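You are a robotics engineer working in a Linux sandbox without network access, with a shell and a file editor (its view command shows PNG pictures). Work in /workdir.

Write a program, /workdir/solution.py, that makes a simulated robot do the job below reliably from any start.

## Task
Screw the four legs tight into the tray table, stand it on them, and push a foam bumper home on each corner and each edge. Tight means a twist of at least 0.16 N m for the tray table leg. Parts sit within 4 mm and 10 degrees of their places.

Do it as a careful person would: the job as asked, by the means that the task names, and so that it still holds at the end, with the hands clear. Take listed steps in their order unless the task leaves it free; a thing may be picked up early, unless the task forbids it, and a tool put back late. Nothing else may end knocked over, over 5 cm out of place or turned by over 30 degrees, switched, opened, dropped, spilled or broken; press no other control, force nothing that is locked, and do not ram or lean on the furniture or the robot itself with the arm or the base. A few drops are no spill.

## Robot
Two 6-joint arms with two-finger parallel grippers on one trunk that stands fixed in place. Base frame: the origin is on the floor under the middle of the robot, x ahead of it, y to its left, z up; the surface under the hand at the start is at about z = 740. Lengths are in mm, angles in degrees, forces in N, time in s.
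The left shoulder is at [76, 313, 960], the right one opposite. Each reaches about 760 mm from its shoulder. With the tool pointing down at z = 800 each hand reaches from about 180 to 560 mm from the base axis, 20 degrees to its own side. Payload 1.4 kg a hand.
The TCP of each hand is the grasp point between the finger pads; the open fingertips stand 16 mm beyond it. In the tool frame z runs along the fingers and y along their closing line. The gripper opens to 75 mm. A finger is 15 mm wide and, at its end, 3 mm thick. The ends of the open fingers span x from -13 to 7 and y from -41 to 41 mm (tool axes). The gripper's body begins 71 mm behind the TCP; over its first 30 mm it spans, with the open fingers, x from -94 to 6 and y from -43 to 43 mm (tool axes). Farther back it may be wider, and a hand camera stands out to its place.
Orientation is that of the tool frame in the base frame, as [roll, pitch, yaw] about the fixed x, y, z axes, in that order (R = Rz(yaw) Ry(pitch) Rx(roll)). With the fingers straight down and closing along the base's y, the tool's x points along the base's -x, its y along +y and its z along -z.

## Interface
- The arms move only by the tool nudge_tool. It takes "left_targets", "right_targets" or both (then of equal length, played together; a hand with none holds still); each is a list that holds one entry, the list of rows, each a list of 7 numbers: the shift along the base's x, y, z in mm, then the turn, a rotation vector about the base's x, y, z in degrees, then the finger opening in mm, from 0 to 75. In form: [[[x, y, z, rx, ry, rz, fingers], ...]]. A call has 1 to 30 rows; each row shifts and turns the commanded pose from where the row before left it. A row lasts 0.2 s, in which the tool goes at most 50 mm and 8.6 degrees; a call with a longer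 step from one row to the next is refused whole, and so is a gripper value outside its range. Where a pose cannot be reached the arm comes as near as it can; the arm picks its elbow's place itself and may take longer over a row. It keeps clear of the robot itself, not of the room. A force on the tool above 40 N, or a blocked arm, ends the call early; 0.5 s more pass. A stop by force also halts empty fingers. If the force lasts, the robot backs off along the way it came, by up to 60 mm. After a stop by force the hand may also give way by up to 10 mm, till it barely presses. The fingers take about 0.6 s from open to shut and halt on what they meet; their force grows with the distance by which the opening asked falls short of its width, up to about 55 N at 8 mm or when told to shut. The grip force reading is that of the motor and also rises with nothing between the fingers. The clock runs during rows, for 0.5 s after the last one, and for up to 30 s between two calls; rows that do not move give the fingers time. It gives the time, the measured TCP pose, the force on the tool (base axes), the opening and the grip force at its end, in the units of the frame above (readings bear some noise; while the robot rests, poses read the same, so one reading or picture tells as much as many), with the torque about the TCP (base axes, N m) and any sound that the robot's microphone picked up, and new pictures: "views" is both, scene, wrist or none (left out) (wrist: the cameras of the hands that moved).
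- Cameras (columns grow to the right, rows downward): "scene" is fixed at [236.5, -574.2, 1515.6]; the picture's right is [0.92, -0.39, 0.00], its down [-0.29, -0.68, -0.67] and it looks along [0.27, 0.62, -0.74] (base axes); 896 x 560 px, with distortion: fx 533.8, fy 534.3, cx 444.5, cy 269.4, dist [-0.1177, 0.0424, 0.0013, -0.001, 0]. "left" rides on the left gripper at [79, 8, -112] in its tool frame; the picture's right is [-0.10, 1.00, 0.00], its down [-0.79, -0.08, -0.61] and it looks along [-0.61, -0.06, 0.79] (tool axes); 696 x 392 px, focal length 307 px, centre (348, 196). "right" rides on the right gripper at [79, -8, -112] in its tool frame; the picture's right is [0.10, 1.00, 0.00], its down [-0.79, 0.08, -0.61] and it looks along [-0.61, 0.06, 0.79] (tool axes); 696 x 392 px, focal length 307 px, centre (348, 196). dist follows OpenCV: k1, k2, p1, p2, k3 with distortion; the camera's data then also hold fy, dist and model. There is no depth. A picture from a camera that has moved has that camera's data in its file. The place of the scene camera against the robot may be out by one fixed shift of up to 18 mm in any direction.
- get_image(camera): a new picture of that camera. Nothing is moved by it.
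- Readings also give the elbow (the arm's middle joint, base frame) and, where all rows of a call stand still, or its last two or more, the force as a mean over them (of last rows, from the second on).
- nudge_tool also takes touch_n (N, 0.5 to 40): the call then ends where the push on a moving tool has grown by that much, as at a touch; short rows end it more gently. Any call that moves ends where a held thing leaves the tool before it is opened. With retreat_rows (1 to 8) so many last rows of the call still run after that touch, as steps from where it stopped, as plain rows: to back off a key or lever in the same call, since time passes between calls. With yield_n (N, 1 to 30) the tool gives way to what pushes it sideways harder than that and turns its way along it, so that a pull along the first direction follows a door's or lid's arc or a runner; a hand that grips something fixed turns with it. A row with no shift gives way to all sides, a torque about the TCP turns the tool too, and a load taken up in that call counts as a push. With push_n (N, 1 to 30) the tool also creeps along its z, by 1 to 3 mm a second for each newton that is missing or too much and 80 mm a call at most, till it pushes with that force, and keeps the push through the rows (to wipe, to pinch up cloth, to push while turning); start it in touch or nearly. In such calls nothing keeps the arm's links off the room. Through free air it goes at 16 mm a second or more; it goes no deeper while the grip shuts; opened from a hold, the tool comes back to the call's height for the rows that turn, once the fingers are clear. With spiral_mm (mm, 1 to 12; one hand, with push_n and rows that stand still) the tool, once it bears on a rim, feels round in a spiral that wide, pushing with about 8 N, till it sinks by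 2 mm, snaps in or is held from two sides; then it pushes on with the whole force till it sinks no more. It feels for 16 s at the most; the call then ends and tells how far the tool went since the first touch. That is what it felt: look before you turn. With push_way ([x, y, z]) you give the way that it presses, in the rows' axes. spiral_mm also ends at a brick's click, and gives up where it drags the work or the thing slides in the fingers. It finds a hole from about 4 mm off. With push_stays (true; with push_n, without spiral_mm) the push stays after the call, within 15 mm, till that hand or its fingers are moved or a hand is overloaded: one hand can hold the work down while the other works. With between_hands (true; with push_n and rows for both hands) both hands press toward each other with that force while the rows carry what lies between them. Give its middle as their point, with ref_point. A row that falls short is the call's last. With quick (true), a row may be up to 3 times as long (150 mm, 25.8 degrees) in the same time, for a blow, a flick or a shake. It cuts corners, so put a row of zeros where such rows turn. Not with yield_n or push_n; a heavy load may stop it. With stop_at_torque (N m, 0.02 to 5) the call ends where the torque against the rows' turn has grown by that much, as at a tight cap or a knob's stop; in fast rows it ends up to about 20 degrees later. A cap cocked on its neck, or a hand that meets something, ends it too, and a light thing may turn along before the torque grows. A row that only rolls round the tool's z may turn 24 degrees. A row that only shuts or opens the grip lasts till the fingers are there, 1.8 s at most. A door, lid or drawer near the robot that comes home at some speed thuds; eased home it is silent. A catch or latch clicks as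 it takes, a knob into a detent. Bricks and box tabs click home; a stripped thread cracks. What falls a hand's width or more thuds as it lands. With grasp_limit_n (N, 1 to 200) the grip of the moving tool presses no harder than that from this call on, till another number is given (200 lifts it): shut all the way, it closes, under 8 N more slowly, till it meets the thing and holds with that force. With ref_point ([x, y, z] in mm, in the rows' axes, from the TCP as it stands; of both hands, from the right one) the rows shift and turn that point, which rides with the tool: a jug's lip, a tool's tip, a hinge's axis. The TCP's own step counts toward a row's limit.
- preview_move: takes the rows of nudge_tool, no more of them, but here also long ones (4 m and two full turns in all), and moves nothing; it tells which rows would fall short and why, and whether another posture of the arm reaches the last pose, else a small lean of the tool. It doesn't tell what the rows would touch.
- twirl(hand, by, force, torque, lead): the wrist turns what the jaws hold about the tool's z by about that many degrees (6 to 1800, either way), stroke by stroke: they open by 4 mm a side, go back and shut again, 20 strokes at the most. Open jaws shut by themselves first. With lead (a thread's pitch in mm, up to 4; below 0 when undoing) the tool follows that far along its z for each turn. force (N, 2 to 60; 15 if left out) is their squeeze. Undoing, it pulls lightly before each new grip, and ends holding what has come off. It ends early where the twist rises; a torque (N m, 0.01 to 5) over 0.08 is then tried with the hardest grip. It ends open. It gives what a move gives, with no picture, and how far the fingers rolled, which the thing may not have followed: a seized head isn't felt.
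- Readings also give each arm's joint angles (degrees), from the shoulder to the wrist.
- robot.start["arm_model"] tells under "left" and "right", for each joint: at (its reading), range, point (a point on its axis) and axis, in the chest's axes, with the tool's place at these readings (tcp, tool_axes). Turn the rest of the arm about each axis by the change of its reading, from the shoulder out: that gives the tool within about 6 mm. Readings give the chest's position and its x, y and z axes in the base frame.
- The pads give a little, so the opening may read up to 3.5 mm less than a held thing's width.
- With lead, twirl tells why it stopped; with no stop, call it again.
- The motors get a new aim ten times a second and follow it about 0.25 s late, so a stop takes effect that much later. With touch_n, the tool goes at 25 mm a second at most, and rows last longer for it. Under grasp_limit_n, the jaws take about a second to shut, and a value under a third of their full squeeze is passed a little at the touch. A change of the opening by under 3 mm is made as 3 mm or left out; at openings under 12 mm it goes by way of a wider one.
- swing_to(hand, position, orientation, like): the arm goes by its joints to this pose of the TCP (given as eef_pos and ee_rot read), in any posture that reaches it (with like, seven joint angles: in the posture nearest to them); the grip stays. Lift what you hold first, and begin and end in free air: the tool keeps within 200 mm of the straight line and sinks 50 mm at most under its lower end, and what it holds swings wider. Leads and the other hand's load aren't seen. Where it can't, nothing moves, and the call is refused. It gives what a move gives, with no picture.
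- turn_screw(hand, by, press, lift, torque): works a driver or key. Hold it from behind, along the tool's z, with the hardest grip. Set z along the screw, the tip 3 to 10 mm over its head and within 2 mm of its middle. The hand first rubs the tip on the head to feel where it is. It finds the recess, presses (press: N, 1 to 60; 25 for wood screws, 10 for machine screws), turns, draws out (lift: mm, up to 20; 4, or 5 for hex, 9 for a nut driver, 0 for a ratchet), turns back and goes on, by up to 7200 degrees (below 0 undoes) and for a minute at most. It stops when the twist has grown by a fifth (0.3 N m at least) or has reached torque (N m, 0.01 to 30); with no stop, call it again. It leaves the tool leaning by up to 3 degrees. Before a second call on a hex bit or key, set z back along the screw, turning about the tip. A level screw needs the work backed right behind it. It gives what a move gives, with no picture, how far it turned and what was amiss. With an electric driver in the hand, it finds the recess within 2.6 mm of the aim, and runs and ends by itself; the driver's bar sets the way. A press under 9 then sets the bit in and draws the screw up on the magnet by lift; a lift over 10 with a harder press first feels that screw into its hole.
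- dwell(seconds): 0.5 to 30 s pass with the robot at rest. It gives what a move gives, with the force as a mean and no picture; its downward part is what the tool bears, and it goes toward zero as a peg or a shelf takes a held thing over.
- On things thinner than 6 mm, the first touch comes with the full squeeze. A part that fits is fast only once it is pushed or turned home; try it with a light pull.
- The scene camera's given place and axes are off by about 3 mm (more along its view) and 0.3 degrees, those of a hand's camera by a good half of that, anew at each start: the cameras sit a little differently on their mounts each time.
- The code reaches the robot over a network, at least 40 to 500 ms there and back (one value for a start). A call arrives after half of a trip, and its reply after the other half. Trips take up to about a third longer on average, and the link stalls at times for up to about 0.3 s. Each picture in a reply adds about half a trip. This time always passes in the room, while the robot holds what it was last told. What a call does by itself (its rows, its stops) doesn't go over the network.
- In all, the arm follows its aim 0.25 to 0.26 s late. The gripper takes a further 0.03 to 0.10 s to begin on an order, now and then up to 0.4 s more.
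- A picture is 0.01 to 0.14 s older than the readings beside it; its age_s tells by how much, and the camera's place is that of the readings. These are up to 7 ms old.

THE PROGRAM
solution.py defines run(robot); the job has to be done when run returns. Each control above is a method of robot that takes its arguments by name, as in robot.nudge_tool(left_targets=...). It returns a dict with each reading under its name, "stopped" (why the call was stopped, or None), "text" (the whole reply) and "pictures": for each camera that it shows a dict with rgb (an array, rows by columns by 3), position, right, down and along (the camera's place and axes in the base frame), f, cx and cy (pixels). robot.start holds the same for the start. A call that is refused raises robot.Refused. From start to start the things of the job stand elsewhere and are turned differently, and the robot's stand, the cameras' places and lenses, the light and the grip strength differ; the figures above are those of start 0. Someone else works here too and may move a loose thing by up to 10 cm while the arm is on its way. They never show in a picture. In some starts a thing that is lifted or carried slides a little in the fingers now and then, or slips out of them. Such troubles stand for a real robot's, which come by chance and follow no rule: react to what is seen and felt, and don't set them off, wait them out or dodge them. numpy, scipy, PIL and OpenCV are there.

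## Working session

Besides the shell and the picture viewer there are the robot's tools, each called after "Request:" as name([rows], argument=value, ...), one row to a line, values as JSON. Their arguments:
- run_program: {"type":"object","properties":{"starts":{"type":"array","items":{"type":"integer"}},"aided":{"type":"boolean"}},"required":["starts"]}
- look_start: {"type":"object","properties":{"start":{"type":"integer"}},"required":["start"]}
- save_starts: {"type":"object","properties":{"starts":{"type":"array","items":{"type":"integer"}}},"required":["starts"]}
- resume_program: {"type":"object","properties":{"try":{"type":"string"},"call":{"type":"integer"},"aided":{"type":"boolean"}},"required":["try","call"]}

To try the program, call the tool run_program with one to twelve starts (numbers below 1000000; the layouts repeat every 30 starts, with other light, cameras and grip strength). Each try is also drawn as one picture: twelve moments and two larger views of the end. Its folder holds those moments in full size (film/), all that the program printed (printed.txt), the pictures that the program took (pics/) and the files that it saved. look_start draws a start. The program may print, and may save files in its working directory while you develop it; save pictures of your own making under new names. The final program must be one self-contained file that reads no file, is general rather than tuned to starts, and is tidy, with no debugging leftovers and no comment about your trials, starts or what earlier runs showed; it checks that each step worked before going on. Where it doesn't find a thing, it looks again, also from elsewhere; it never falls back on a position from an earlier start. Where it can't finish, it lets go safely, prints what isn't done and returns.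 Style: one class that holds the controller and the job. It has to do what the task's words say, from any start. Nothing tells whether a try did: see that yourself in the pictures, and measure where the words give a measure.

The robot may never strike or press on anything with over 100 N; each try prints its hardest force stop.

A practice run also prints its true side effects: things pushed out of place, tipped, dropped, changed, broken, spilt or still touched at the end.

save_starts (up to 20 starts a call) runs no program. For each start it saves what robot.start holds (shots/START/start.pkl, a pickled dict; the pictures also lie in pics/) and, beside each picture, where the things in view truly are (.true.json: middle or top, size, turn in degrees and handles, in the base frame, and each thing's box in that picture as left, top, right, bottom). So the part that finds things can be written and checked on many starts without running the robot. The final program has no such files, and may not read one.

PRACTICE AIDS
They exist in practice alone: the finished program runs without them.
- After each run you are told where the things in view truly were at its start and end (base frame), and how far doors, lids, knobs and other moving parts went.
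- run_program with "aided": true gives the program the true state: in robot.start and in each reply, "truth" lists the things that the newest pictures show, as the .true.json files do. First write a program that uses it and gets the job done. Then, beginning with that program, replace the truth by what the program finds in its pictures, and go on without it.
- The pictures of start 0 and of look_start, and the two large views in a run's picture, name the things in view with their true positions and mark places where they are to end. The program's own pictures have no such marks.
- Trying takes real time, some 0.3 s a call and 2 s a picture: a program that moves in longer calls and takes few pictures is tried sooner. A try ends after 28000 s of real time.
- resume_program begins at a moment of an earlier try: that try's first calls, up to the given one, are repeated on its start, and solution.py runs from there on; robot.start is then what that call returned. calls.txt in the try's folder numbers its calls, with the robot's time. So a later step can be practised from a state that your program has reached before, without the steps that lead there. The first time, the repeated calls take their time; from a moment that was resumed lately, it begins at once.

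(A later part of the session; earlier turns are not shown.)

```bash
cd /workdir; cat src/g_legs.py
```

```text
    # -------------------------------------------------------------------------------------- legs

    def leg_grasps(self, name):
        """Grasps across a leg from all sides but below, in its frame, with their costs."""
        turns = spin(2, self.random.uniform(0, 360, 8000)) @ spin(1, self.random.uniform(0, 360, 8000))
        poses = self.place(name) @ turns
        turns = turns[(poses[:, 2, 2] < -0.3) & (np.abs(poses[:, 2, 1]) < 0.7)].repeat(8, 0)
        along = self.random.uniform(-52, 52, len(turns))
        grasps = shift(0, 0, along) @ turns
        depth = self.off_the_ground(name, grasps, GRASP_OPENING)
        behind = (LEG_HALF + along * np.sign(turns[:, 2, 2])) * np.abs(turns[:, 2, 2]) - depth
        costs = depth / 8 + 4 * (self.place(name) @ turns)[:, 2, 1] ** 2 + (along / 52) ** 4
        keep = (depth < 12) & (behind < 50)
        return (grasps @ shift(0, 0, -depth))[keep], costs[keep]

    def top_grasp(self, hand, name):
        """The best grasp from above on the foot of a standing leg, or None."""
        grasps = shift(0, 0, LEG_HALF - TOP_GRIP) @ pointing_down(np.arange(0, 360, 7.5))
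        costs = self.feasible(hand, (self.place(name) @ grasps)[:, None] @ WITHDRAWING, 0, LEG_OPENING, [name])
        return grasps[np.argmin(costs)] if np.isfinite(costs.min()) else None

    def stand_up(self, name, hand):
        """Stands a leg on its bored end near this hand, or lays it so that this can be done next."""
        grasps, costs = self.leg_grasps(name)
        turns = spin(2, np.arange(0, 360, 15))
        spots = self.resting_places(name, shift(0, 0, [LEG_HALF]), 28)
        distance = length((spots[:, :3, 3] - BASE[hand])[:, :2])
        spots, distance = (part[(distance > 260) & (distance < 480)] for part in (spots, distance))
        plan = self.plan_move(name, HANDS, grasps, costs + 3 * grasps[:, 2, 2] + 3, GRASP_OPENING,
                              (spots[:, None] @ turns).reshape(-1, 4, 4),
                              np.repeat(np.maximum(distance - 430, 0) / 30, len(turns)))
        if plan is None or plan.cost > 9:
            lying = self.resting_places(name, turns @ shift(0, 0, 15) @ spin(1, 90.9), 14)
            outward = (lying[:, :3, 3] - BASE["left"]) * [1, 1, 0]
            wishes = 3 * (1 + (unit(outward) * lying[:, :3, 2]).sum(1)) + np.abs(length(outward) - 430) / 60
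            rolled = (lying[:, None] @ turns).reshape(-1, 4, 4)
            plan = self.plan_move(name, HANDS, grasps, costs, GRASP_OPENING, rolled,
                                  wishes.repeat(len(turns))) or plan
        if plan is None:
            return False
        self.pick_up(plan.hand, name, plan.grasp, GRASP_OPENING, 30)
        self.set_down(plan.hand, plan.target, GRASP_OPENING)
        return True

    def stud(self, index):
        return carry(self.place("tray"), STUDS)[index]

    def over_stud(self, hand, index, height, rolls):
        """Tool poses that point down at a stud from this height, at these rolls about it."""
        stud = self.stud(index)
        return shift(*stud + height * Z) @ pointing_down(heading(stud - BASE[hand]) + rolls)

    def bore(self, name, index):
        """Where the bored end of a leg is, as seen from the foot of a stud."""
        return (self.place(name) @ shift(0, 0, -LEG_HALF))[:3, 3] - self.stud(index)

    def set_on_stud(self, hand, name, index):
        """Takes a standing leg by its foot and taps it down on a stud till it slips over."""
        def lowered_to(height):
            poses = self.holding(hand, shift(*self.stud(index)) @ shift(0, 0, LEG_HALF + np.asarray(height)))
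            turn = heading(self.stud(index) - BASE[hand]) + 70 - heading(-poses[..., :3, 0])
            return shift(*self.stud(index)) @ spin(2, turn) @ shift(*-self.stud(index)) @ poses

        self.pick_up(hand, name, self.top_grasp(hand, name), LEG_OPENING, 29)
        self.travel(hand, self.joints_for(hand, lowered_to(34)), hold=2)
        rings = [(0, 4), (1.4, 6), (2.7, 10)]
        for rings in (rings[:2], rings):
            self.check_hold(hand)
            correction, way = np.zeros(3), lowered_to([36, 36, 27, 18, 8.5])
            for spot in (radius * spin(2, 360 * i / count)[:3, 0] for radius, count in rings for i in range(count)):
                path = self.joints_for(hand, shift(*spot + correction) @ way)
                path[:, 4:], path[:2, 0] = self.arms[hand].aim[4:], path[:2, 0] + [-1.2, -0.6]
                self.drive({hand: path}, 0.22, 1, {hand: 0})
                miss = self.bore(name, index)
                if miss[2] < 12.5:
                    self.glide(hand, shift(0, 0, 1 - miss[2]) @ self.place(hand), 0.2, 1)
                    if self.bore(name, index)[2] < 10:
                        self.seat(name, index, shift(*STUDS[index] + (LEG_HALF + 5) * Z))
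                        self.things[name].turned = 0
                        return
                correction[:2] += 0.8 * np.clip(spot - miss, -6, 6)[:2]
            self.glide(hand, lowered_to(28), 0.3)
        raise RuntimeError(f"the {name} didn't find its stud")

    def seat(self, name, index, pose):
        """From now on a part has this pose on the tray."""
        self.put(name, self.place("tray") @ pose, np.zeros(6))
        thing = self.things[name]
        thing.pose, thing.parent, thing.seat = pose, "tray", index
        self.loosen(name, (0.3, 0.3, 1.5, 0.3, 0.3, 0.3))

    def twist_felt(self, hand):
        return self.reply[hand + "_ft_torque"][2]

    def screw_in(self, hand, name):
        """Turns a leg down its stud, the last of it in small steps, till it bears well over the twist asked."""
        leg = self.things[name]

        def turning(first, last, height=-1.5):
            return self.over_stud(hand, leg.seat, 2 * LEG_HALF - TOP_GRIP + 2 + height,
                                  np.linspace(first, last, int(abs(last - first) / 8) + 2)[1:])

        rolls = np.arange(110, -111, -5.0)
        rolls = rolls[slack(self.joints_for(hand, self.over_stud(hand, leg.seat, 110, rolls))) > 2]
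        if len(rolls) < 18:
            raise RuntimeError(f"the {name} is out of reach")
        self.park(OTHER[hand])
        roll = wrapped(heading(-self.place(hand)[:3, 0]) - heading(self.stud(leg.seat) - BASE[hand]))
        self.clasp(hand, name, 29, 28)
        twist = 0
        for step in range(90):
            if roll - rolls[-1] < 12:
                self.glide(hand, turning(roll, rolls[0], 1), 2.2, 1, fingers=(LEG_OPENING, 0))
                roll = rolls[0]
                if abs(self.arms[hand].width - 28) > 4:
                    self.things[name].lost = leg.turned < 300
                    raise RuntimeError(f"the {hand} hand lost the {name}")
            turn = min(max(THREAD - 35 - leg.turned, 5 if twist > 0.12 else 11), roll - rolls[-1])
            leg = self.things[name]
            leg.turned, roll = leg.turned + turn, roll - turn
            self.exert({hand: (turning(roll + turn, roll), np.zeros(3))}, 2 if turn > 12 else 0.7)
            twist = self.twist_felt(hand)
            if twist > 0.33 and turn < 12:
                self.seat(name, leg.seat, shift(*STUDS[leg.seat] + (LEG_HALF + 0.3) * Z))
                self.done.add(name)
                break
            if twist > 0.2 and turn >= 12:
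                leg.turned = max(leg.turned, THREAD)
        self.release(hand, LEG_OPENING)
        self.loosen("tray", (3, 3, 0, 0, 0, 1.5))

    def reachable_studs(self, motion=np.eye(4)):
        """For each stud its nearer hand, and how far beyond that hand's reach it lies."""
        studs = carry(motion @ self.place("tray"), STUDS)
        distances = np.array([length((studs - BASE[hand])[..., :2]) for hand in HANDS])
        return distances.argmin(0), np.maximum(distances.min(0) - 462, 0)

    def next_leg_step(self):
        """Does whatever brings the legs nearer to being tight on their studs."""
        nearer, beyond = self.reachable_studs()
        for name in LEGS:
            index = self.things[name].seat
            if index is not None and name not in self.done:
                hand = HANDS[nearer[index]]
                self.reach(hand, name, self.top_grasp(hand, name), LEG_OPENING)
                return self.screw_in(hand, name)
        taken = [self.things[name].seat for name in LEGS]
        loose = [name for name in LEGS if self.things[name].seat is None]
        studs = sorted((index for index in range(4) if index not in taken and beyond[index] == 0),
                       key=lambda index: (-nearer[index], -self.stud(index)[0]))
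        if not studs:
            return self.shift_tray()
        for index in studs:
            hand = HANDS[nearer[index]]
            for name in loose:
                if self.place(name)[2, 2] > 0.97 and self.top_grasp(hand, name) is not None:
                    self.set_on_stud(hand, name, index)
                    return self.screw_in(hand, name)
        slab = placed_spheres(self.place("tray"), SHAPES["tray"].spheres)
        loose.sort(key=lambda name: self.place(name)[0, 3] / 3 + between(self.spheres_of([name]), slab))
        for name in loose:
            self.confirm(name)
            if self.stand_up(name, HANDS[nearer[studs[0]]]):
                return None
        raise RuntimeError("no loose leg is within reach")

    # ------------------------------------------------------------------------ moving the whole tray

    def table_parts(self):
        return ["tray"] + self.riders("tray")

    def plan_both_hands(self, parts, ways, costs, motions, opening):
        """The best ways, one for each hand, on which the hands hold two parts of the table and keep apart."""
        options = []
        for hand, name in zip(HANDS, parts):
            others = [part for part in self.table_parts() if part != name or name == "tray"]
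            totals = self.feasible(hand, ways[hand], costs[hand], opening, [name], 3, carried=(others, motions))
            best = np.argsort(totals)[:min(24, np.isfinite(totals).sum())]
            if not len(best):
                return None
            spheres = self.spheres_at(hand, self.joints_for(hand, ways[hand][best]), opening)
            options.append((best, totals[best], spheres[..., 2 * len(FINGER_SPHERES):, :]))
        (left, left_costs, left_spheres), (right, right_costs, right_spheres) = options
        gaps = between(left_spheres[:, None], right_spheres[None]).min(-1)
        totals = np.where(gaps > 12, left_costs[:, None] + right_costs + 40 / np.maximum(gaps, 1), np.inf)
        i, j = np.unravel_index(np.argmin(totals), totals.shape)
        if not np.isfinite(totals[i, j]):
            return None
        return SimpleNamespace(parts=parts, motions=motions, opening=opening, cost=totals[i, j],
                               ways={"left": ways["left"][left[i]], "right": ways["right"][right[j]]})

    def take_table(self, plan, width, squeeze):
        """Each hand grips its part; the first two poses of its way lead in to the grasp."""
        grasps = {hand: inverse(self.place(name)) @ plan.ways[hand][1] for hand, name in zip(HANDS, plan.parts)}
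        for hand, name in zip(HANDS, plan.parts):
            self.reach(hand, name, grasps[hand], plan.opening, inverse(plan.ways[hand][1]) @ plan.ways[hand][0])
            self.clasp(hand, name, width, squeeze)

    def shift_tray(self):
        """Slides the tray by two of its legs to where the free studs are in reach and it lies across."""
        tray, board = self.place("tray"), self.place("board")
        taken = [self.things[name].seat for name in LEGS]
        skew = wrapped(90 - heading(tray[:3, 0]), 180)
        turns = np.r_[skew * np.array([0, 0.33, 0.67, 1]), skew - 180 * np.sign(skew)]
        x, y, turn = grid(np.arange(max(board[0, 3] - 130, 330), 440, 15), board[1, 3] + np.arange(-120, 121, 15), turns)
        share = np.linspace(0, 1, 7)
        motions = (shift(np.outer(x - tray[0, 3], share), np.outer(y - tray[1, 3], share), 0) @ shift(*tray[:3, 3])
                   @ spin(2, np.outer(turn, share)) @ shift(*-tray[:3, 3]))
        free = [index for index in range(4) if index not in taken]
        beyond = self.reachable_studs(shift(8, 0, 0) @ motions[:, -1])[1][:, free]
        rim = np.concatenate([block(np.linspace(-153, 153, 14), (-103, 103), [6]),
                              block((-153, 153), np.linspace(-103, 103, 10), [6])])
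        rim = placed_spheres(motions[:, 1:] @ tray, np.c_[rim, np.full(len(rim), 12)])
        gaps = self.gap_from([name for name in self.things if name not in self.table_parts()], rim).min(-1)
        costs = ((beyond > 0).sum(1) * 3 + beyond.sum(1) / 20 + np.abs(wrapped(turn - skew, 180)) / 8
                 + np.maximum(12 - gaps, 0) / 4 + length(np.c_[x - tray[0, 3], y - tray[1, 3]]) / 100)
        mounted = [name for name in LEGS if name in self.done]
        pairs = sorted(((a, b) for a in mounted for b in mounted if a != b),
                       key=lambda pair: self.place(pair[1])[1, 3] - self.place(pair[0])[1, 3])[:3]
        order = np.argsort(costs)
        for goal in np.r_[order[:4], order[4:200:10]]:
            steps = np.concatenate([motions[goal, :1], motions[goal], motions[goal, -1:]])
            for legs in pairs:
                ways, leanings = {}, {}
                for hand, name in zip(HANDS, legs):
                    yaw, lean = grid(np.arange(0, 360, 15), np.arange(-30, 51, 10))
                    grasps = self.place(name) @ shift(0, 0, LEG_HALF - TOP_GRIP) @ pointing_down(yaw, lean)
                    ways[hand], leanings[hand] = steps @ grasps[:, None], np.abs(lean) / 25
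                    ways[hand][:, [0, -1]] = ways[hand][:, [0, -1]] @ WITHDRAWING[1]
                plan = self.plan_both_hands(legs, ways, leanings, steps, LEG_OPENING)
                if plan:
                    return self.drag(plan)
        raise RuntimeError("the tray can't be slid into reach")

    def drag(self, plan):
        """Slides the tray along by two legs, pulling as hard as its friction asks."""
        self.take_table(plan, 29, 10)
        motions = plan.motions[1:-1]
        tray, starts = self.place("tray"), np.array([self.place(hand)[:3, 3] for hand in HANDS])
        corners = carry(motions @ tray, block((-120, 120), (-85, 85), [0]))
        rubbing = unit(np.diff(corners, axis=0)) * TRAY_FRICTION / 4
        grips = carry(motions[1:], starts)
        span, middle = grips[:, 0] - grips[:, 1], grips.mean(1, keepdims=True)
        couple = np.cross(np.cross(corners[1:] - middle, rubbing).sum(1) * Z, span) / length(span)[:, None] ** 2
        self.exert({hand: (motions[1:] @ self.place(hand), rubbing.sum(1) / 2 + SIDE[hand] * couple)
                    for hand in HANDS}, 0.3, 2)
        self.relax(*HANDS)
        ends = np.array([self.place(hand)[:3, 3] for hand in HANDS])
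        turn = spin(2, heading(ends[0] - ends[1]) - heading(starts[0] - starts[1]))
        self.things["tray"].pose = shift(*ends.mean(0)[:2], 0) @ turn @ shift(*-starts.mean(0)[:2], 0) @ tray
        self.loosen("tray", (5, 5, 0, 0, 0, 2.5))
        for hand in HANDS:
            self.release(hand, LEG_OPENING + 10)
        self.confirm("tray")
```

```bash
cd /workdir; cat src/h_turn.py; cat dev/harness.py; cat dev/sim.py dev/simx.py dev/mock.py; cat dev/m_b2.py dev/m_b3.py
```

```text
    # ---------------------------------------------------------------------- turning the table over

    def across(self):
        """The tray's pose, turned by half a turn if need be so that its x axis points to the left."""
        return self.place("tray") @ spin(2, 0 if self.place("tray")[1, 0] > 0 else 180)

    def holders(self):
        return [hand for hand in HANDS if self.arms[hand].held]

    def carry_table(self, motions, shares):
        """The hands that hold the table take it through these motions, bearing these shares of its weight."""
        hands = self.holders()
        weights = np.multiply.outer(shares, Z) * TABLE_WEIGHT / len(hands)
        middle = np.mean([self.place(hand)[:3, 3] for hand in hands], 0)
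        levers = motions[:, :3, :3] @ (carry(self.place("tray"), TABLE_CENTRE)[0] - middle)
        self.exert({hand: (motions @ self.place(hand), weights, np.cross(levers, weights) / 1000)
                    for hand in hands}, 0.4, 2, at_once=True)
        for hand in hands:
            self.show("carry", hand)
            L("   miss", self.arms[hand].aim - self.arms[hand].joints, self.arms[hand].load, self.truth_near(middle, "top"))

    def watch_table(self, spread, frame=None):
        """Looks at the table, which is being held and may have moved by this much."""
        self.loosen("tray", spread, frame)
        if min(self.arms[hand].width for hand in self.holders()) < 4:
            raise RuntimeError("the table slipped out of the fingers")
        supports = [self.absorb(view) for view in self.pictures(*self.holders())]
        L("   table", self.place("tray")[:3, 3], np.arccos(self.place("tray")[2, 2]) / RAD, self.errs(["tray"]), self.lowest("tray"))
        return any(self.is_seen("tray", support) for support in supports)

    def plan_tipping(self):
        """The hands lift the table by its far legs and turn with it, then let the legs pivot in the pads."""
        table, board = self.across(), self.place("board")
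        outward, best = -table[:3, 1], None
        legs = [max(LEGS, key=lambda name: self.place(name)[:3, 3] @ (outward + SIDE[hand] * table[:3, 0]))
                for hand in HANDS]
        for rigid, spare in zip(*grid((65, 55), (10, 35, 60))):
            angles = np.r_[0, np.linspace(0, rigid, 6), np.linspace(rigid, ON_EDGE, 6), ON_EDGE]
            poses = rolling(table, -angles)
            feet = carry(inverse(board) @ poses[-1], block((-117, 117), [81], [137]))[:, 0].min()
            slide = (spare - BOARD_HALF[0] - feet) * np.minimum(angles / rigid, 1)
            lifts = np.r_[0, 0, 8, 16, 16, 16, 16, np.zeros(7)]
            motions = shift(*np.outer(outward, slide) + np.outer(Z, lifts)) @ poses @ inverse(table)
            first, last = grid(np.arange(-20, 41, 5), np.arange(0, 61, 5))
            leans = first[:, None] + np.minimum(angles, rigid)
            leans += (last - leans[:, -1])[:, None] * np.maximum(angles - rigid, 0) / (ON_EDGE - rigid)
            ways = {}
            for hand, name in zip(HANDS, legs):
                hinges = (motions @ self.place(name) @ shift(0, 0, LEG_HALF - 45))[:, :3, 3]
                ways[hand] = shift(*hinges.T) @ pointing_down(heading(outward), leans)
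                ways[hand][:, [0, -1]] = ways[hand][:, [0, -1]] @ WITHDRAWING[1]
            costs = (first - last + 60) / 60 + (65 - rigid) / 20 + 8 / spare
            plan = self.plan_both_hands(legs, ways, dict.fromkeys(HANDS, costs), motions, LEG_OPENING)
            if plan and (best is None or plan.cost < best.cost):
                best = plan
        return best

    def tilt(self):
        return np.arccos(np.clip(self.place("tray")[2, 2], -1, 1)) / RAD

    def tip_onto_edge(self, plan):
        """Tips the table toward the robot till it rests on a long edge and two feet."""
        self.take_table(plan, 29, 200)
        self.attach("tray", "left")
        self.carry_table(plan.motions[1:7], [0.5, 1, 1, 1, 1, 1])
        self.watch_table((3, 1, 3, 1, 4, 1), self.place("left"))
        self.carry_table(shift(0, 0, [-3 - self.lowest("tray")[1]]), [0])
        self.attach("tray", None)
        self.send({hand: self.finger_row(hand, 0) for hand in HANDS}, grasp_limit_n=16)
        for share in (0.45, 0.65, 1, 1):
            self.touches_ground("tray")
            table, tilt = self.across(), self.tilt()
            shares = np.linspace(0, share, 5)[1:]
            poses = rolling(table, -shares * (ON_EDGE - tilt))
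            along, edge = table[:3, 0], carry(table, TABLE_SECTION)[3]
            weight = np.cross(carry(poses, TABLE_CENTRE)[:, 0] - edge, Z) @ along * TABLE_WEIGHT / 2
            moves = {}
            for hand in HANDS:
                now = self.place(hand)
                hinges = carry(poses @ inverse(table), now[None, :3, 3])[:, 0]
                turn = difference(plan.ways[hand][-2], now)[3:] @ along * np.r_[0, 0, 0, along]
                radial = np.cross(np.cross(along, hinges - edge), along)
                forces = (np.cross(along, radial) * ((weight - PIVOT_FRICTION) / length(radial) ** 2)[:, None]
                          - 2 * unit(radial))
                tools = np.array([moved(shift(*hinge - now[:3, 3]) @ now, turn * part)
                                  for hinge, part in zip(hinges, shares)])
                moves[hand] = tools, forces, along * PIVOT_FRICTION / 1000
            self.exert(moves, 0.3, 2)
            for hand in HANDS:
                self.show("tip", hand)
                L("   miss", difference(moves[hand][0][-1], self.place(hand)), self.truth_near(edge, "top"))
            self.things["tray"].pose = poses[-1] @ inverse(table) @ self.place("tray")
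            is_seen = self.watch_table((2, 4, 2, 4, 0.5, 1), poses[-1] @ shift(0, 115, 0))
            if is_seen and self.tilt() > ON_EDGE - 3:
                break
        self.relax(*HANDS)
        for hand in HANDS:
            self.release(hand, LEG_OPENING + 10)
        self.loosen("tray", (3, 3, 0, 0, 0, 1))
        self.confirm("tray")

    def plan_standing(self):
        """One hand pinches the slab's top edge, carries the table to its place and rolls it onto its feet."""
        table, board = self.across(), self.place("board")
        table = table @ spin(2, 0 if table[2, 1] < 0 else 180)
        angles = np.r_[np.full(4, self.tilt()), 115, 125, 135, 145, 152, 160, 180, 180]
        shares, lifts = np.r_[0, 0, 0, 0.25, 0.5, 0.75, 0.95, np.ones(5)], np.r_[0, 0, 40, 45, 45, 35, 15, np.zeros(5)]
        poses = shift(0, 0, lifts) @ rolling(table, self.tilt() - angles)
        spot, angle, roll = grid((-25, 0, 25), np.arange(-50, 51, 10), (90, -90))
        pinches = shift(spot, 14 - TRAY_HALF[1], 0) @ spin(2, angle - 90) @ spin(1, -90) @ spin(2, roll)
        x, y, turn = grid(board[0, 3] + np.arange(-75, 76, 25), board[1, 3] + np.arange(-90, 91, 30),
                          np.arange(-90, 91, 15))
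        wishes = np.hypot(x - 400, y) / 100 + np.abs(turn) / 90
        parts, best = self.table_parts(), None
        spheres = self.spheres_of(parts)[::2]
        for count, i in enumerate(np.argsort(wishes)):
            if best and wishes[i] + 2 > best.cost:
                break
            turned = poses.copy()
            turned[:, :3, :3] = (spin(2, turn[i] * shares) @ poses)[:, :3, :3]
            path = carry(spin(2, turn[i]), poses[:, :3, 3] - poses[-1, :3, 3])[:, :2] + [x[i], y[i]]
            turned[:, :2, 3] = poses[0, :2, 3] + np.outer(shares, path[7] - poses[0, :2, 3])
            turned[7:, :2, 3] = path[7:]
            motions = turned @ inverse(table)
            feet = carry(inverse(board) @ turned[-1], STUDS)[:, :2]
            if ((np.abs(feet) > BOARD_HALF - 25).any()
                    or self.clearance(placed_spheres(motions[2:], spheres), parts, floor=False).min() < 8):
                continue
            ways = motions @ (table @ pinches)[:, None]
            ways[:, -2:, :3, :3] = ways[:, -3:-2, :3, :3]
            ways[:, [0, -1]] = ways[:, [0, -1]] @ WITHDRAWING[1]
            for hand in HANDS:
                costs = self.feasible(hand, ways, wishes[i] + np.abs(spot) / 25 + (angle / 50) ** 2,
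                                      GRASP_OPENING, parts, 3, 10, (parts, motions))
                if costs.min() < (best.cost if best else np.inf):
                    best = SimpleNamespace(hand=hand, way=ways[np.argmin(costs)], poses=motions @ self.place("tray"),
                                           cost=costs.min())
        return best

    def tip_onto_feet(self, plan):
        hand = plan.hand
        self.reach(hand, "tray", inverse(plan.poses[0]) @ plan.way[1], GRASP_OPENING)
        self.clasp(hand, "tray", 12)
        self.attach("tray", hand)
        self.watch_table((2, 0.5, 2, 1, 2, 1), self.place(hand))
        self.carry_table(plan.poses[1:10] @ inverse(self.place("tray")), [0.5, 1, 1, 1, 1, 0.9, 0.4, 0.2, 0.25])
        self.watch_table((2, 0.5, 2, 1, 2, 1), self.place(hand))
        self.attach("tray", None)
        self.touches_ground("tray")
        table = self.place("tray")
        table = table @ spin(2, 0 if table[2, 1] < 0 else 180)
        motions = rolling(table, (self.tilt() - 180) * np.linspace(0.25, 1, 4)) @ inverse(table)
        tools = np.tile(self.place(hand), (4, 1, 1))
        tools[:, :3, 3] = (motions @ tools)[:, :3, 3] + np.outer([1, 0.6, 0.2, 0], 8 * Z)
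        self.exert({hand: (tools, np.outer([1, 1, 1, 0], 3 * Z))}, 0.3, 2, fingers=(38, None))
        self.things["tray"].pose = motions[-1] @ self.place("tray")
        self.loosen("tray", (5, 5, 3, 2, 2, 3))
        self.stands_upright("tray")
        self.release(hand, GRASP_OPENING + 5)
        self.confirm("tray")


# ---- development harness
import pickle as _pickle, time as _time, traceback as _tb, signal as _signal, base64 as _b64, zlib as _zlib
np.set_printoptions(precision=1, suppress=True, linewidth=200)
_LOG = open('log.txt', 'w')
def L(*a):
    print(f'[{_REC.n} {_REC.t:.0f}]', *a, file=_LOG, flush=True)
class _Rec:
    def __init__(s, robot, n=0):
        s.r = robot; s.n = n; s.t = 0; s.Refused = robot.Refused; s.start = robot.start; s.calls = []; s.truth = None; s.t0 = _time.time()
    def __getattr__(s, name):
        def call(**k):
            if s.n > MAX_CALLS or _time.time() - s.t0 > MAX_WALL: raise SystemExit('too long')
            try: d = getattr(s.r, name)(**k)
            except s.Refused as e:
                L('REFUSED', name, e); raise
            s.n += 1; s.t = d.get('time', s.t)
            if d.get('pictures'): s.truth = d.get('truth')
            e = {a: b for a, b in d.items() if a != 'pictures'}; e['n'] = s.n; e['call'] = (name, k)
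            e['pictures'] = {c: {a: b for a, b in p.items() if a != 'rgb'} for c, p in d.get('pictures', {}).items()}
            s.calls.append(e)
            if d.get('stopped'): L('STOPPED', d['stopped'])
            for line in d.get('text', '').split('\n'):
                if any(w in line.lower() for w in ('sound', 'heard', 'click', 'thud', 'crack')): L('SOUND', line)
            return d
        return call
def _state(a):
    return dict(cov=a.cov, arms={h: dict(vars(x)) for h, x in a.arms.items()}, things={n: dict(vars(x)) for n, x in a.things.items()},
                extra={k: v for k, v in vars(a).items() if k not in ('cov', 'arms', 'things', 'robot', 'views', 'reply', 'trace', 'marks')})
def _load(a, st):
    a.cov = st['cov']; a.arms = {h: SimpleNamespace(**x) for h, x in st['arms'].items()}
    a.things = {n: SimpleNamespace(**x) for n, x in st['things'].items()}; a.done = set(); vars(a).update(st['extra'])
def _short(n): return n[0] + n[1] + n[-1]
_NAMES = {'tray': 'tray table top', 'leg': 'tray table leg', 'corner bumper': 'corner bumper', 'long bumper': 'long edge bumper', 'short bumper': 'short edge bumper'}
def _centre(kind, M):
    return carry(M, np.array([{'tray': (0, 0, 8), 'leg': (0, 0, 0), 'corner bumper': (12.9, 12.9, 0)}.get(kind, (0, 4, 0))], float))[0]
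class Dev(Assembler):
    def __init__(s, robot):
        super().__init__(robot); s.trace = []; s.marks = {}
    def errs(s, names=None):
        out = {}
        if not _REC.truth: return out
        for n in names or s.things:
            k = s.things[n].kind; T = [t for t in _REC.truth if t['name'] == _NAMES.get(k)]
            if T:
                B = [t for t in _REC.truth if 'board' in t['name']]; c = _centre(k, s.place(n))
                if B: b = s.place('board'); c = carry(inverse(b), c[None])[0] + [*B[0]['centre'][:2], 746]
                t = min(T, key=lambda t: length(c - t['centre'])); out[_short(n)] = (c - t['centre'], t['yaw'], t['tilt'])
        return out
    def absorb(s, view):
        H = s.place(view.hand); sup = super().absorb(view); d = difference(s.place(view.hand), H)
        L('  look', view.hand, 'innov', round(length(d[:3]), 1), round(length(d[3:]), 2), ' '.join(f'{_short(n)}:{x.pixels:.0f}/{x.share:.2f}/{x.worst:.2f}' + '!' * s.things[n].lost for n, x in sup.items() if x.pixels > 30 and (x.worst < .6 or s.things[n].parent in HANDS)),
          *[f'{k}{e}' for k, e in s.errs([n for n in sup if s.things[n].parent in HANDS] or ['board']).items()])
        st = _state(s); st.pop('cov'); s.trace.append((_REC.n, view.hand, _pickle.dumps(st)))
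        return sup
    def search(s, name, views, *a, **k):
        r = super().search(name, views, *a, **k)
        L('  search', name, r, *([s.place(name)[:3, 3], s.place(name)[:3, 2].round(1), heading(s.place(name)[:3, 0]).round(0)] if r else [])); return r
    def note(s, name, score, ev, sup):
        L('    cand', name, round(float(score), 2), round(ev), s.place(name)[:3, 3], s.place(name)[:3, 2], s.place(name)[:3, 1], ' '.join(f'{x.pixels:.0f}/{x.share:.2f}' for x in sup))
    def settle(s, hand, *a, **k):
        n = _REC.n; r = super().settle(hand, *a, **k); L('  settle', hand, round(r, 2), 'calls', _REC.n - n); return r
    def grip(s, hand, opening, **k):
        r = super().grip(hand, opening, **k); L('  grip', hand, round(opening, 1), '->', r, s.reply[hand + '_finger_force']); return r
    def plan_move(s, name, *a, **k):
        r = super().plan_move(name, *a, **k)
        L('  plan', name, *([r.hand, round(r.cost, 1), 'slant', round(np.arccos(-r.grasp[2, 2]) / RAD), 'at', r.grasp[:3, 3], 'to', r.target[:3, 3], r.target[:3, 2]] if r else [None])); return r
    def twist_felt(s, hand):
        r = super().twist_felt(hand); L('  twist', r, 'lag', s.arms[hand].lag, s.truth_near(s.place(hand)[:3, 3])); return r
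    def bore(s, name, index):
        r = super().bore(name, index); L('  bore', r, s.truth_near(s.place(name)[:3, 3])); return r
    def truth_near(s, p, word='leg'):
        T = [t for t in getattr(s, 'reply', {}).get('truth') or [] if isinstance(t, dict) and word in t['name']]
        return min([(t['centre'], t['yaw'], t['tilt']) for t in T], key=lambda t: length(p - t[0])) if T else ''
    def mark(s, tag):
        L('MARK', tag); s.marks[_REC.n] = _pickle.dumps(_state(s))
    def show(s, tag, hand):
        d = s.reply; arm = s.arms[hand]
        L(tag, hand, 'p', s.place(hand)[:3, 3], 'q', arm.joints, 'lag', arm.lag, 'F', d[hand + '_ft_force'], d[hand + '_ft_torque'], 'w', arm.width)
def _traced(name):
    def method(s, *a, **k):
        s.mark(name + ' ' + ' '.join(str(x) for x in a if isinstance(x, (str, int)))); t = _time.process_time()
        try: return getattr(Assembler, name)(s, *a, **k)
        except RuntimeError as e:
            L('FAILED', name, e); raise
    setattr(Dev, name, method)
for _n in ('find','stand_up','set_on_stud','screw_in','tighten','shift_tray','drag','pick_up','set_down','turn_over','tip_onto_edge','tip_onto_feet','rake','fit_bumper','push_home','spin_table','recover'):
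    if hasattr(Assembler, _n): _traced(_n)
MAX_CALLS, MAX_WALL, RESUME = 4000, 3600, None
def run(robot):
    global _REC
    def stop(*a): raise SystemExit('watchdog')
    try: _signal.signal(_signal.SIGVTALRM, stop); _signal.setitimer(_signal.ITIMER_VIRTUAL, 2400, 5)
    except Exception: pass
    _REC = _Rec(robot, RESUME[0] if RESUME else 0)
    if RESUME:
        a = Dev.__new__(Dev); a.robot = _REC; a.views = []; a.trace = []; a.marks = {}; _load(a, _pickle.loads(_zlib.decompress(_b64.b64decode(RESUME[1]))))
    else: a = Dev(_REC)
    try: main(a)
    except BaseException:
        L(_tb.format_exc()); print(_tb.format_exc()[-700:])
    a.mark('end')
    _pickle.dump(dict(calls=_REC.calls, trace=a.trace, marks=a.marks, start={k: v for k, v in robot.start.items()}), open('trace.pkl', 'wb'))
    print('calls', _REC.n, 'time', _REC.t, 'cpu', round(_time.process_time()), 'wall', round(_time.time() - _REC.t0))
"""sim.py MAIN state...   (state: start number of /tmp/sv, or run:call) kinematic dry run without pictures"""
exec(open('/workdir/dev/lib.py').read())
VERB='-v' in sys.argv
import collections
class Fake:
    class Refused(Exception): pass
    def __init__(s,a): s.a=a
    def __getattr__(s,name):
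        def call(**k):
            _REC.n+=1;_REC.t+=.6;d=collections.defaultdict(lambda:[0,0,0]);d['stopped']=None;d['text']=''
            if _REC.n>3000: raise SystemExit('too many calls')
            for h in HANDS:
                arm=s.a.arms[h];d[h+'_joint angles']=to_readings(h,arm.aim);d[h+'_grip_width']=max(arm.opening,s.a.fake_width.get(h,0) if arm.opening<1 else 0)
                for r in k.get(h+'_targets',[[]])[0]: assert max(length(np.array(r[:3]))/50,length(np.array(r[3:6]))/8.6)<=(3 if k.get('quick') else 1),r
            _REC.t+=.2*max(len(k.get(h+'_targets',[[]])[0]) for h in HANDS)
            return d
        return call
class Sim(Dev):
    def look(s,hand):
        s.pics+=1;_REC.n+=1;_REC.t+=1.1
        return {n:SimpleNamespace(pixels=300,share=1,worst=1) for n in s.things}
    def pictures(s,*hands):
        s.pics+=len(hands);_REC.n+=1;_REC.t+=1.1;return list(hands)
    def absorb(s,view): return {n:SimpleNamespace(pixels=300,share=1,worst=1) for n in s.things}
    def survey(s): pass
    def clasp(s,hand,name,width,*a,**k):
        s.fake_width[hand]=width-1;return super().clasp(hand,name,width,*a,**k)
    def learn_friction(s,*a): pass
def sim_state(x):
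    a=Sim.__new__(Sim);a.views=[];a.trace=[];a.marks={}
    if ':' in x: r,n=x.split(':');_load(a,pickle.loads(run_of(r)['marks'][int(n)]))
    else: _load(a,pickle.load(open(f'/workdir/dev/sv/sv{x}.pkl','rb')))
    a.robot=Fake(a);a.pics=0;a.fake_width={h:x.width for h,x in a.arms.items() if x.held}
    for arm in a.arms.values(): arm.size=(392,696);arm.focal=307;arm.centre=np.array([347.5,195.5])
    return a
_REC=SimpleNamespace(n=0,t=0,truth=None)
if os.path.exists('/workdir/dev/simx.py'): exec(open('/workdir/dev/simx.py').read())
if __name__=='__main__' and sys.argv[0].endswith('sim.py'):
    exec(open(f'/workdir/dev/{sys.argv[1]}.py').read())
    for x in [x for x in sys.argv[2:] if x!='-v']:
        a=sim_state(x);_REC.n=_REC.t=0;t=time.time()
        try: main(a)
        except BaseException: print(_tb.format_exc()[-900:])
        print('==',x,'calls',_REC.n,'pics',a.pics,'t',round(_REC.t),'cpu',round(time.time()-t),flush=True)
def _tw(s,hand): return 0.4*(s.things[s.arms[hand].held].turned>1440)
Sim.twist_felt=_tw
import sys,pickle,json,numpy as np,time,os,signal
sys.path.insert(0,'/workdir/dev')
from plib import fk,ik,canon,uncanon,mat,rpy,Rot
class Mock:
    class Refused(Exception): pass
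    def __init__(s,n):
        s.start=pickle.load(open(f'/workdir/shots/{n}/start.pkl','rb'));th={}
        for c in('scene','left','right'):
            for t in json.load(open(f'/workdir/shots/{n}/pics/000_{c}.true.json'))['things']: th[t['name'],tuple(t['centre'])]=t
        s.start['truth']=list(th.values());s.d=dict(s.start);s.n=0
        s.P={h:(np.array(s.d[h+'_eef_pos']),mat(s.d[h+'_ee_rot'])) for h in('left','right')}
    def rep(s,pics=False):
        s.n+=1;d=dict(s.d);d['time']=s.n
        for h,(p,R) in s.P.items():
            q=ik(h,p,R);d[h+'_eef_pos']=list(p);d[h+'_ee_rot']=list(rpy(R));d[h+'_mean force']=[0,0,0]
            if q is not None: d[h+'_joint angles']=uncanon(h,q)
        if not pics: d['pictures']={}
        return d
    def nudge_tool(s,views=None,**k):
        for h in('left','right'):
            for r in k.get(h+'_targets',[[]])[0]:
                assert np.linalg.norm(r[:3])<=50 and np.linalg.norm(r[3:6])<=8.6 and 0<=r[6]<=75,r
                p,R=s.P[h];s.P[h]=(p+r[:3],Rot.from_rotvec(r[3:6],degrees=True).as_matrix()@R);s.d[h+'_grip_width']=r[6]
            assert len(k.get(h+'_targets',[[]])[0])<=30
        return s.rep(views)
    def swing_to(s,hand,position,orientation,like=None): s.P[hand]=(np.array(position),mat(orientation));return s.rep()
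    def get_image(s,camera): return dict(stopped=None,text='',truth=s.start['truth'],pictures={camera:s.start['pictures'][camera]})
    def __getattr__(s,n): return lambda **k:s.rep()
if __name__=='__main__':
    os.makedirs('/tmp/mock',exist_ok=True);os.chdir('/tmp/mock');g={'__name__':'sol'};exec(open('/workdir/solution.py').read(),g)
    for n in sys.argv[1:]: m=Mock(int(n));t=time.time();g['run'](m);print('MOCK DONE calls',m.n,'cpu',time.time()-t)
def tr(a,p):
    T=[t for t in a.reply.get('truth') or [] if 'bumper' in t['name']];t=min(T,key=lambda t:length(p-t['centre'])) if T else {}
    return [t.get(k) for k in ('centre','yaw','tilt','foot_top_z')],a.truth_near(p,'top')
def main(a):
    name=a.arms['left'].held
    idx=int(np.argmin([length(a.seat_pose(name,i)[:2,3]-[270,160]) for i in range(4)]))
    seat=a.place('tray')@SEATS['corner bumper'][idx];alo,inw=seat[:3,0],seat[:3,1]
    for (al,out,up),(fa,fi,fz) in (((-16,16,0),(3,3,-3)),((-14,14,0),(5,5,-3)),((-14,14,0),(7,7,-3)),((-14,14,0),(9,9,-3)),((-14,14,0),(11,11,-3))):
        P=a.holding('left',seat@shift(al,-out,up)@a.upright(name));F=fa*alo+fi*inw+fz*Z
        M=np.cross((seat@shift(al+19,19-out,0))[:3,3]-P[:3,3],F)/1000
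        try: a.exert({'left':(P[None],F,M)},.3,3)
        except RuntimeError as e: L(e)
        a.show(f'{al} {out} {up} {fa} {fi} {fz}','left');L('   ',a.off_seat(name,idx),tr(a,a.place(name)[:3,3]));a.mark('step')
        if fa in (3,7): a.check_hold('left');L('   ',a.off_seat(name,idx))
    a.relax('left')
    a.check_hold('left');L(a.off_seat(name,idx),tr(a,a.place(name)[:3,3]))
def main(a):
    import itertools
    T0=a.place('tray')
    for x,y,yaw in eval(os.environ['TP']):
        a.things['tray'].pose=shift(x,y,T0[2,3])@spin(2,yaw)@spin(0,180)
        for n in EDGES+CORNERS+['leaflet','board']: a.things[n].pose[:2,3]=[2000,0]
        out=[]
        for kind in SEATS:
            for i in range(len(SEATS[kind])):
                best=None
                for h in HANDS:
                    c=a.seat_costs(h,kind,i)
                    if np.isfinite(c.min()):
                        g=BUMPER_GRASPS[kind][0][np.argmin(c)];L(kind,i,h,a.seat_frame(kind,i)[:2,3],c.min(),np.isfinite(c).sum(),a.wrist_load(h,a.seat_frame(kind,i)@g,a.seat_frame(kind,i)[:3,:3]@INWARD[kind]*25));p=a.plan_hold(h,kind,i,g)
                        if p and (best is None or c.min()+p.cost<best[0]): best=(c.min()+p.cost,h[0],c.min(),p.cost)
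                out.append(f'{best[1]}{best[2]:.1f}+{best[3]:.1f}' if best else '-----')
        print(x,y,yaw,out)
```

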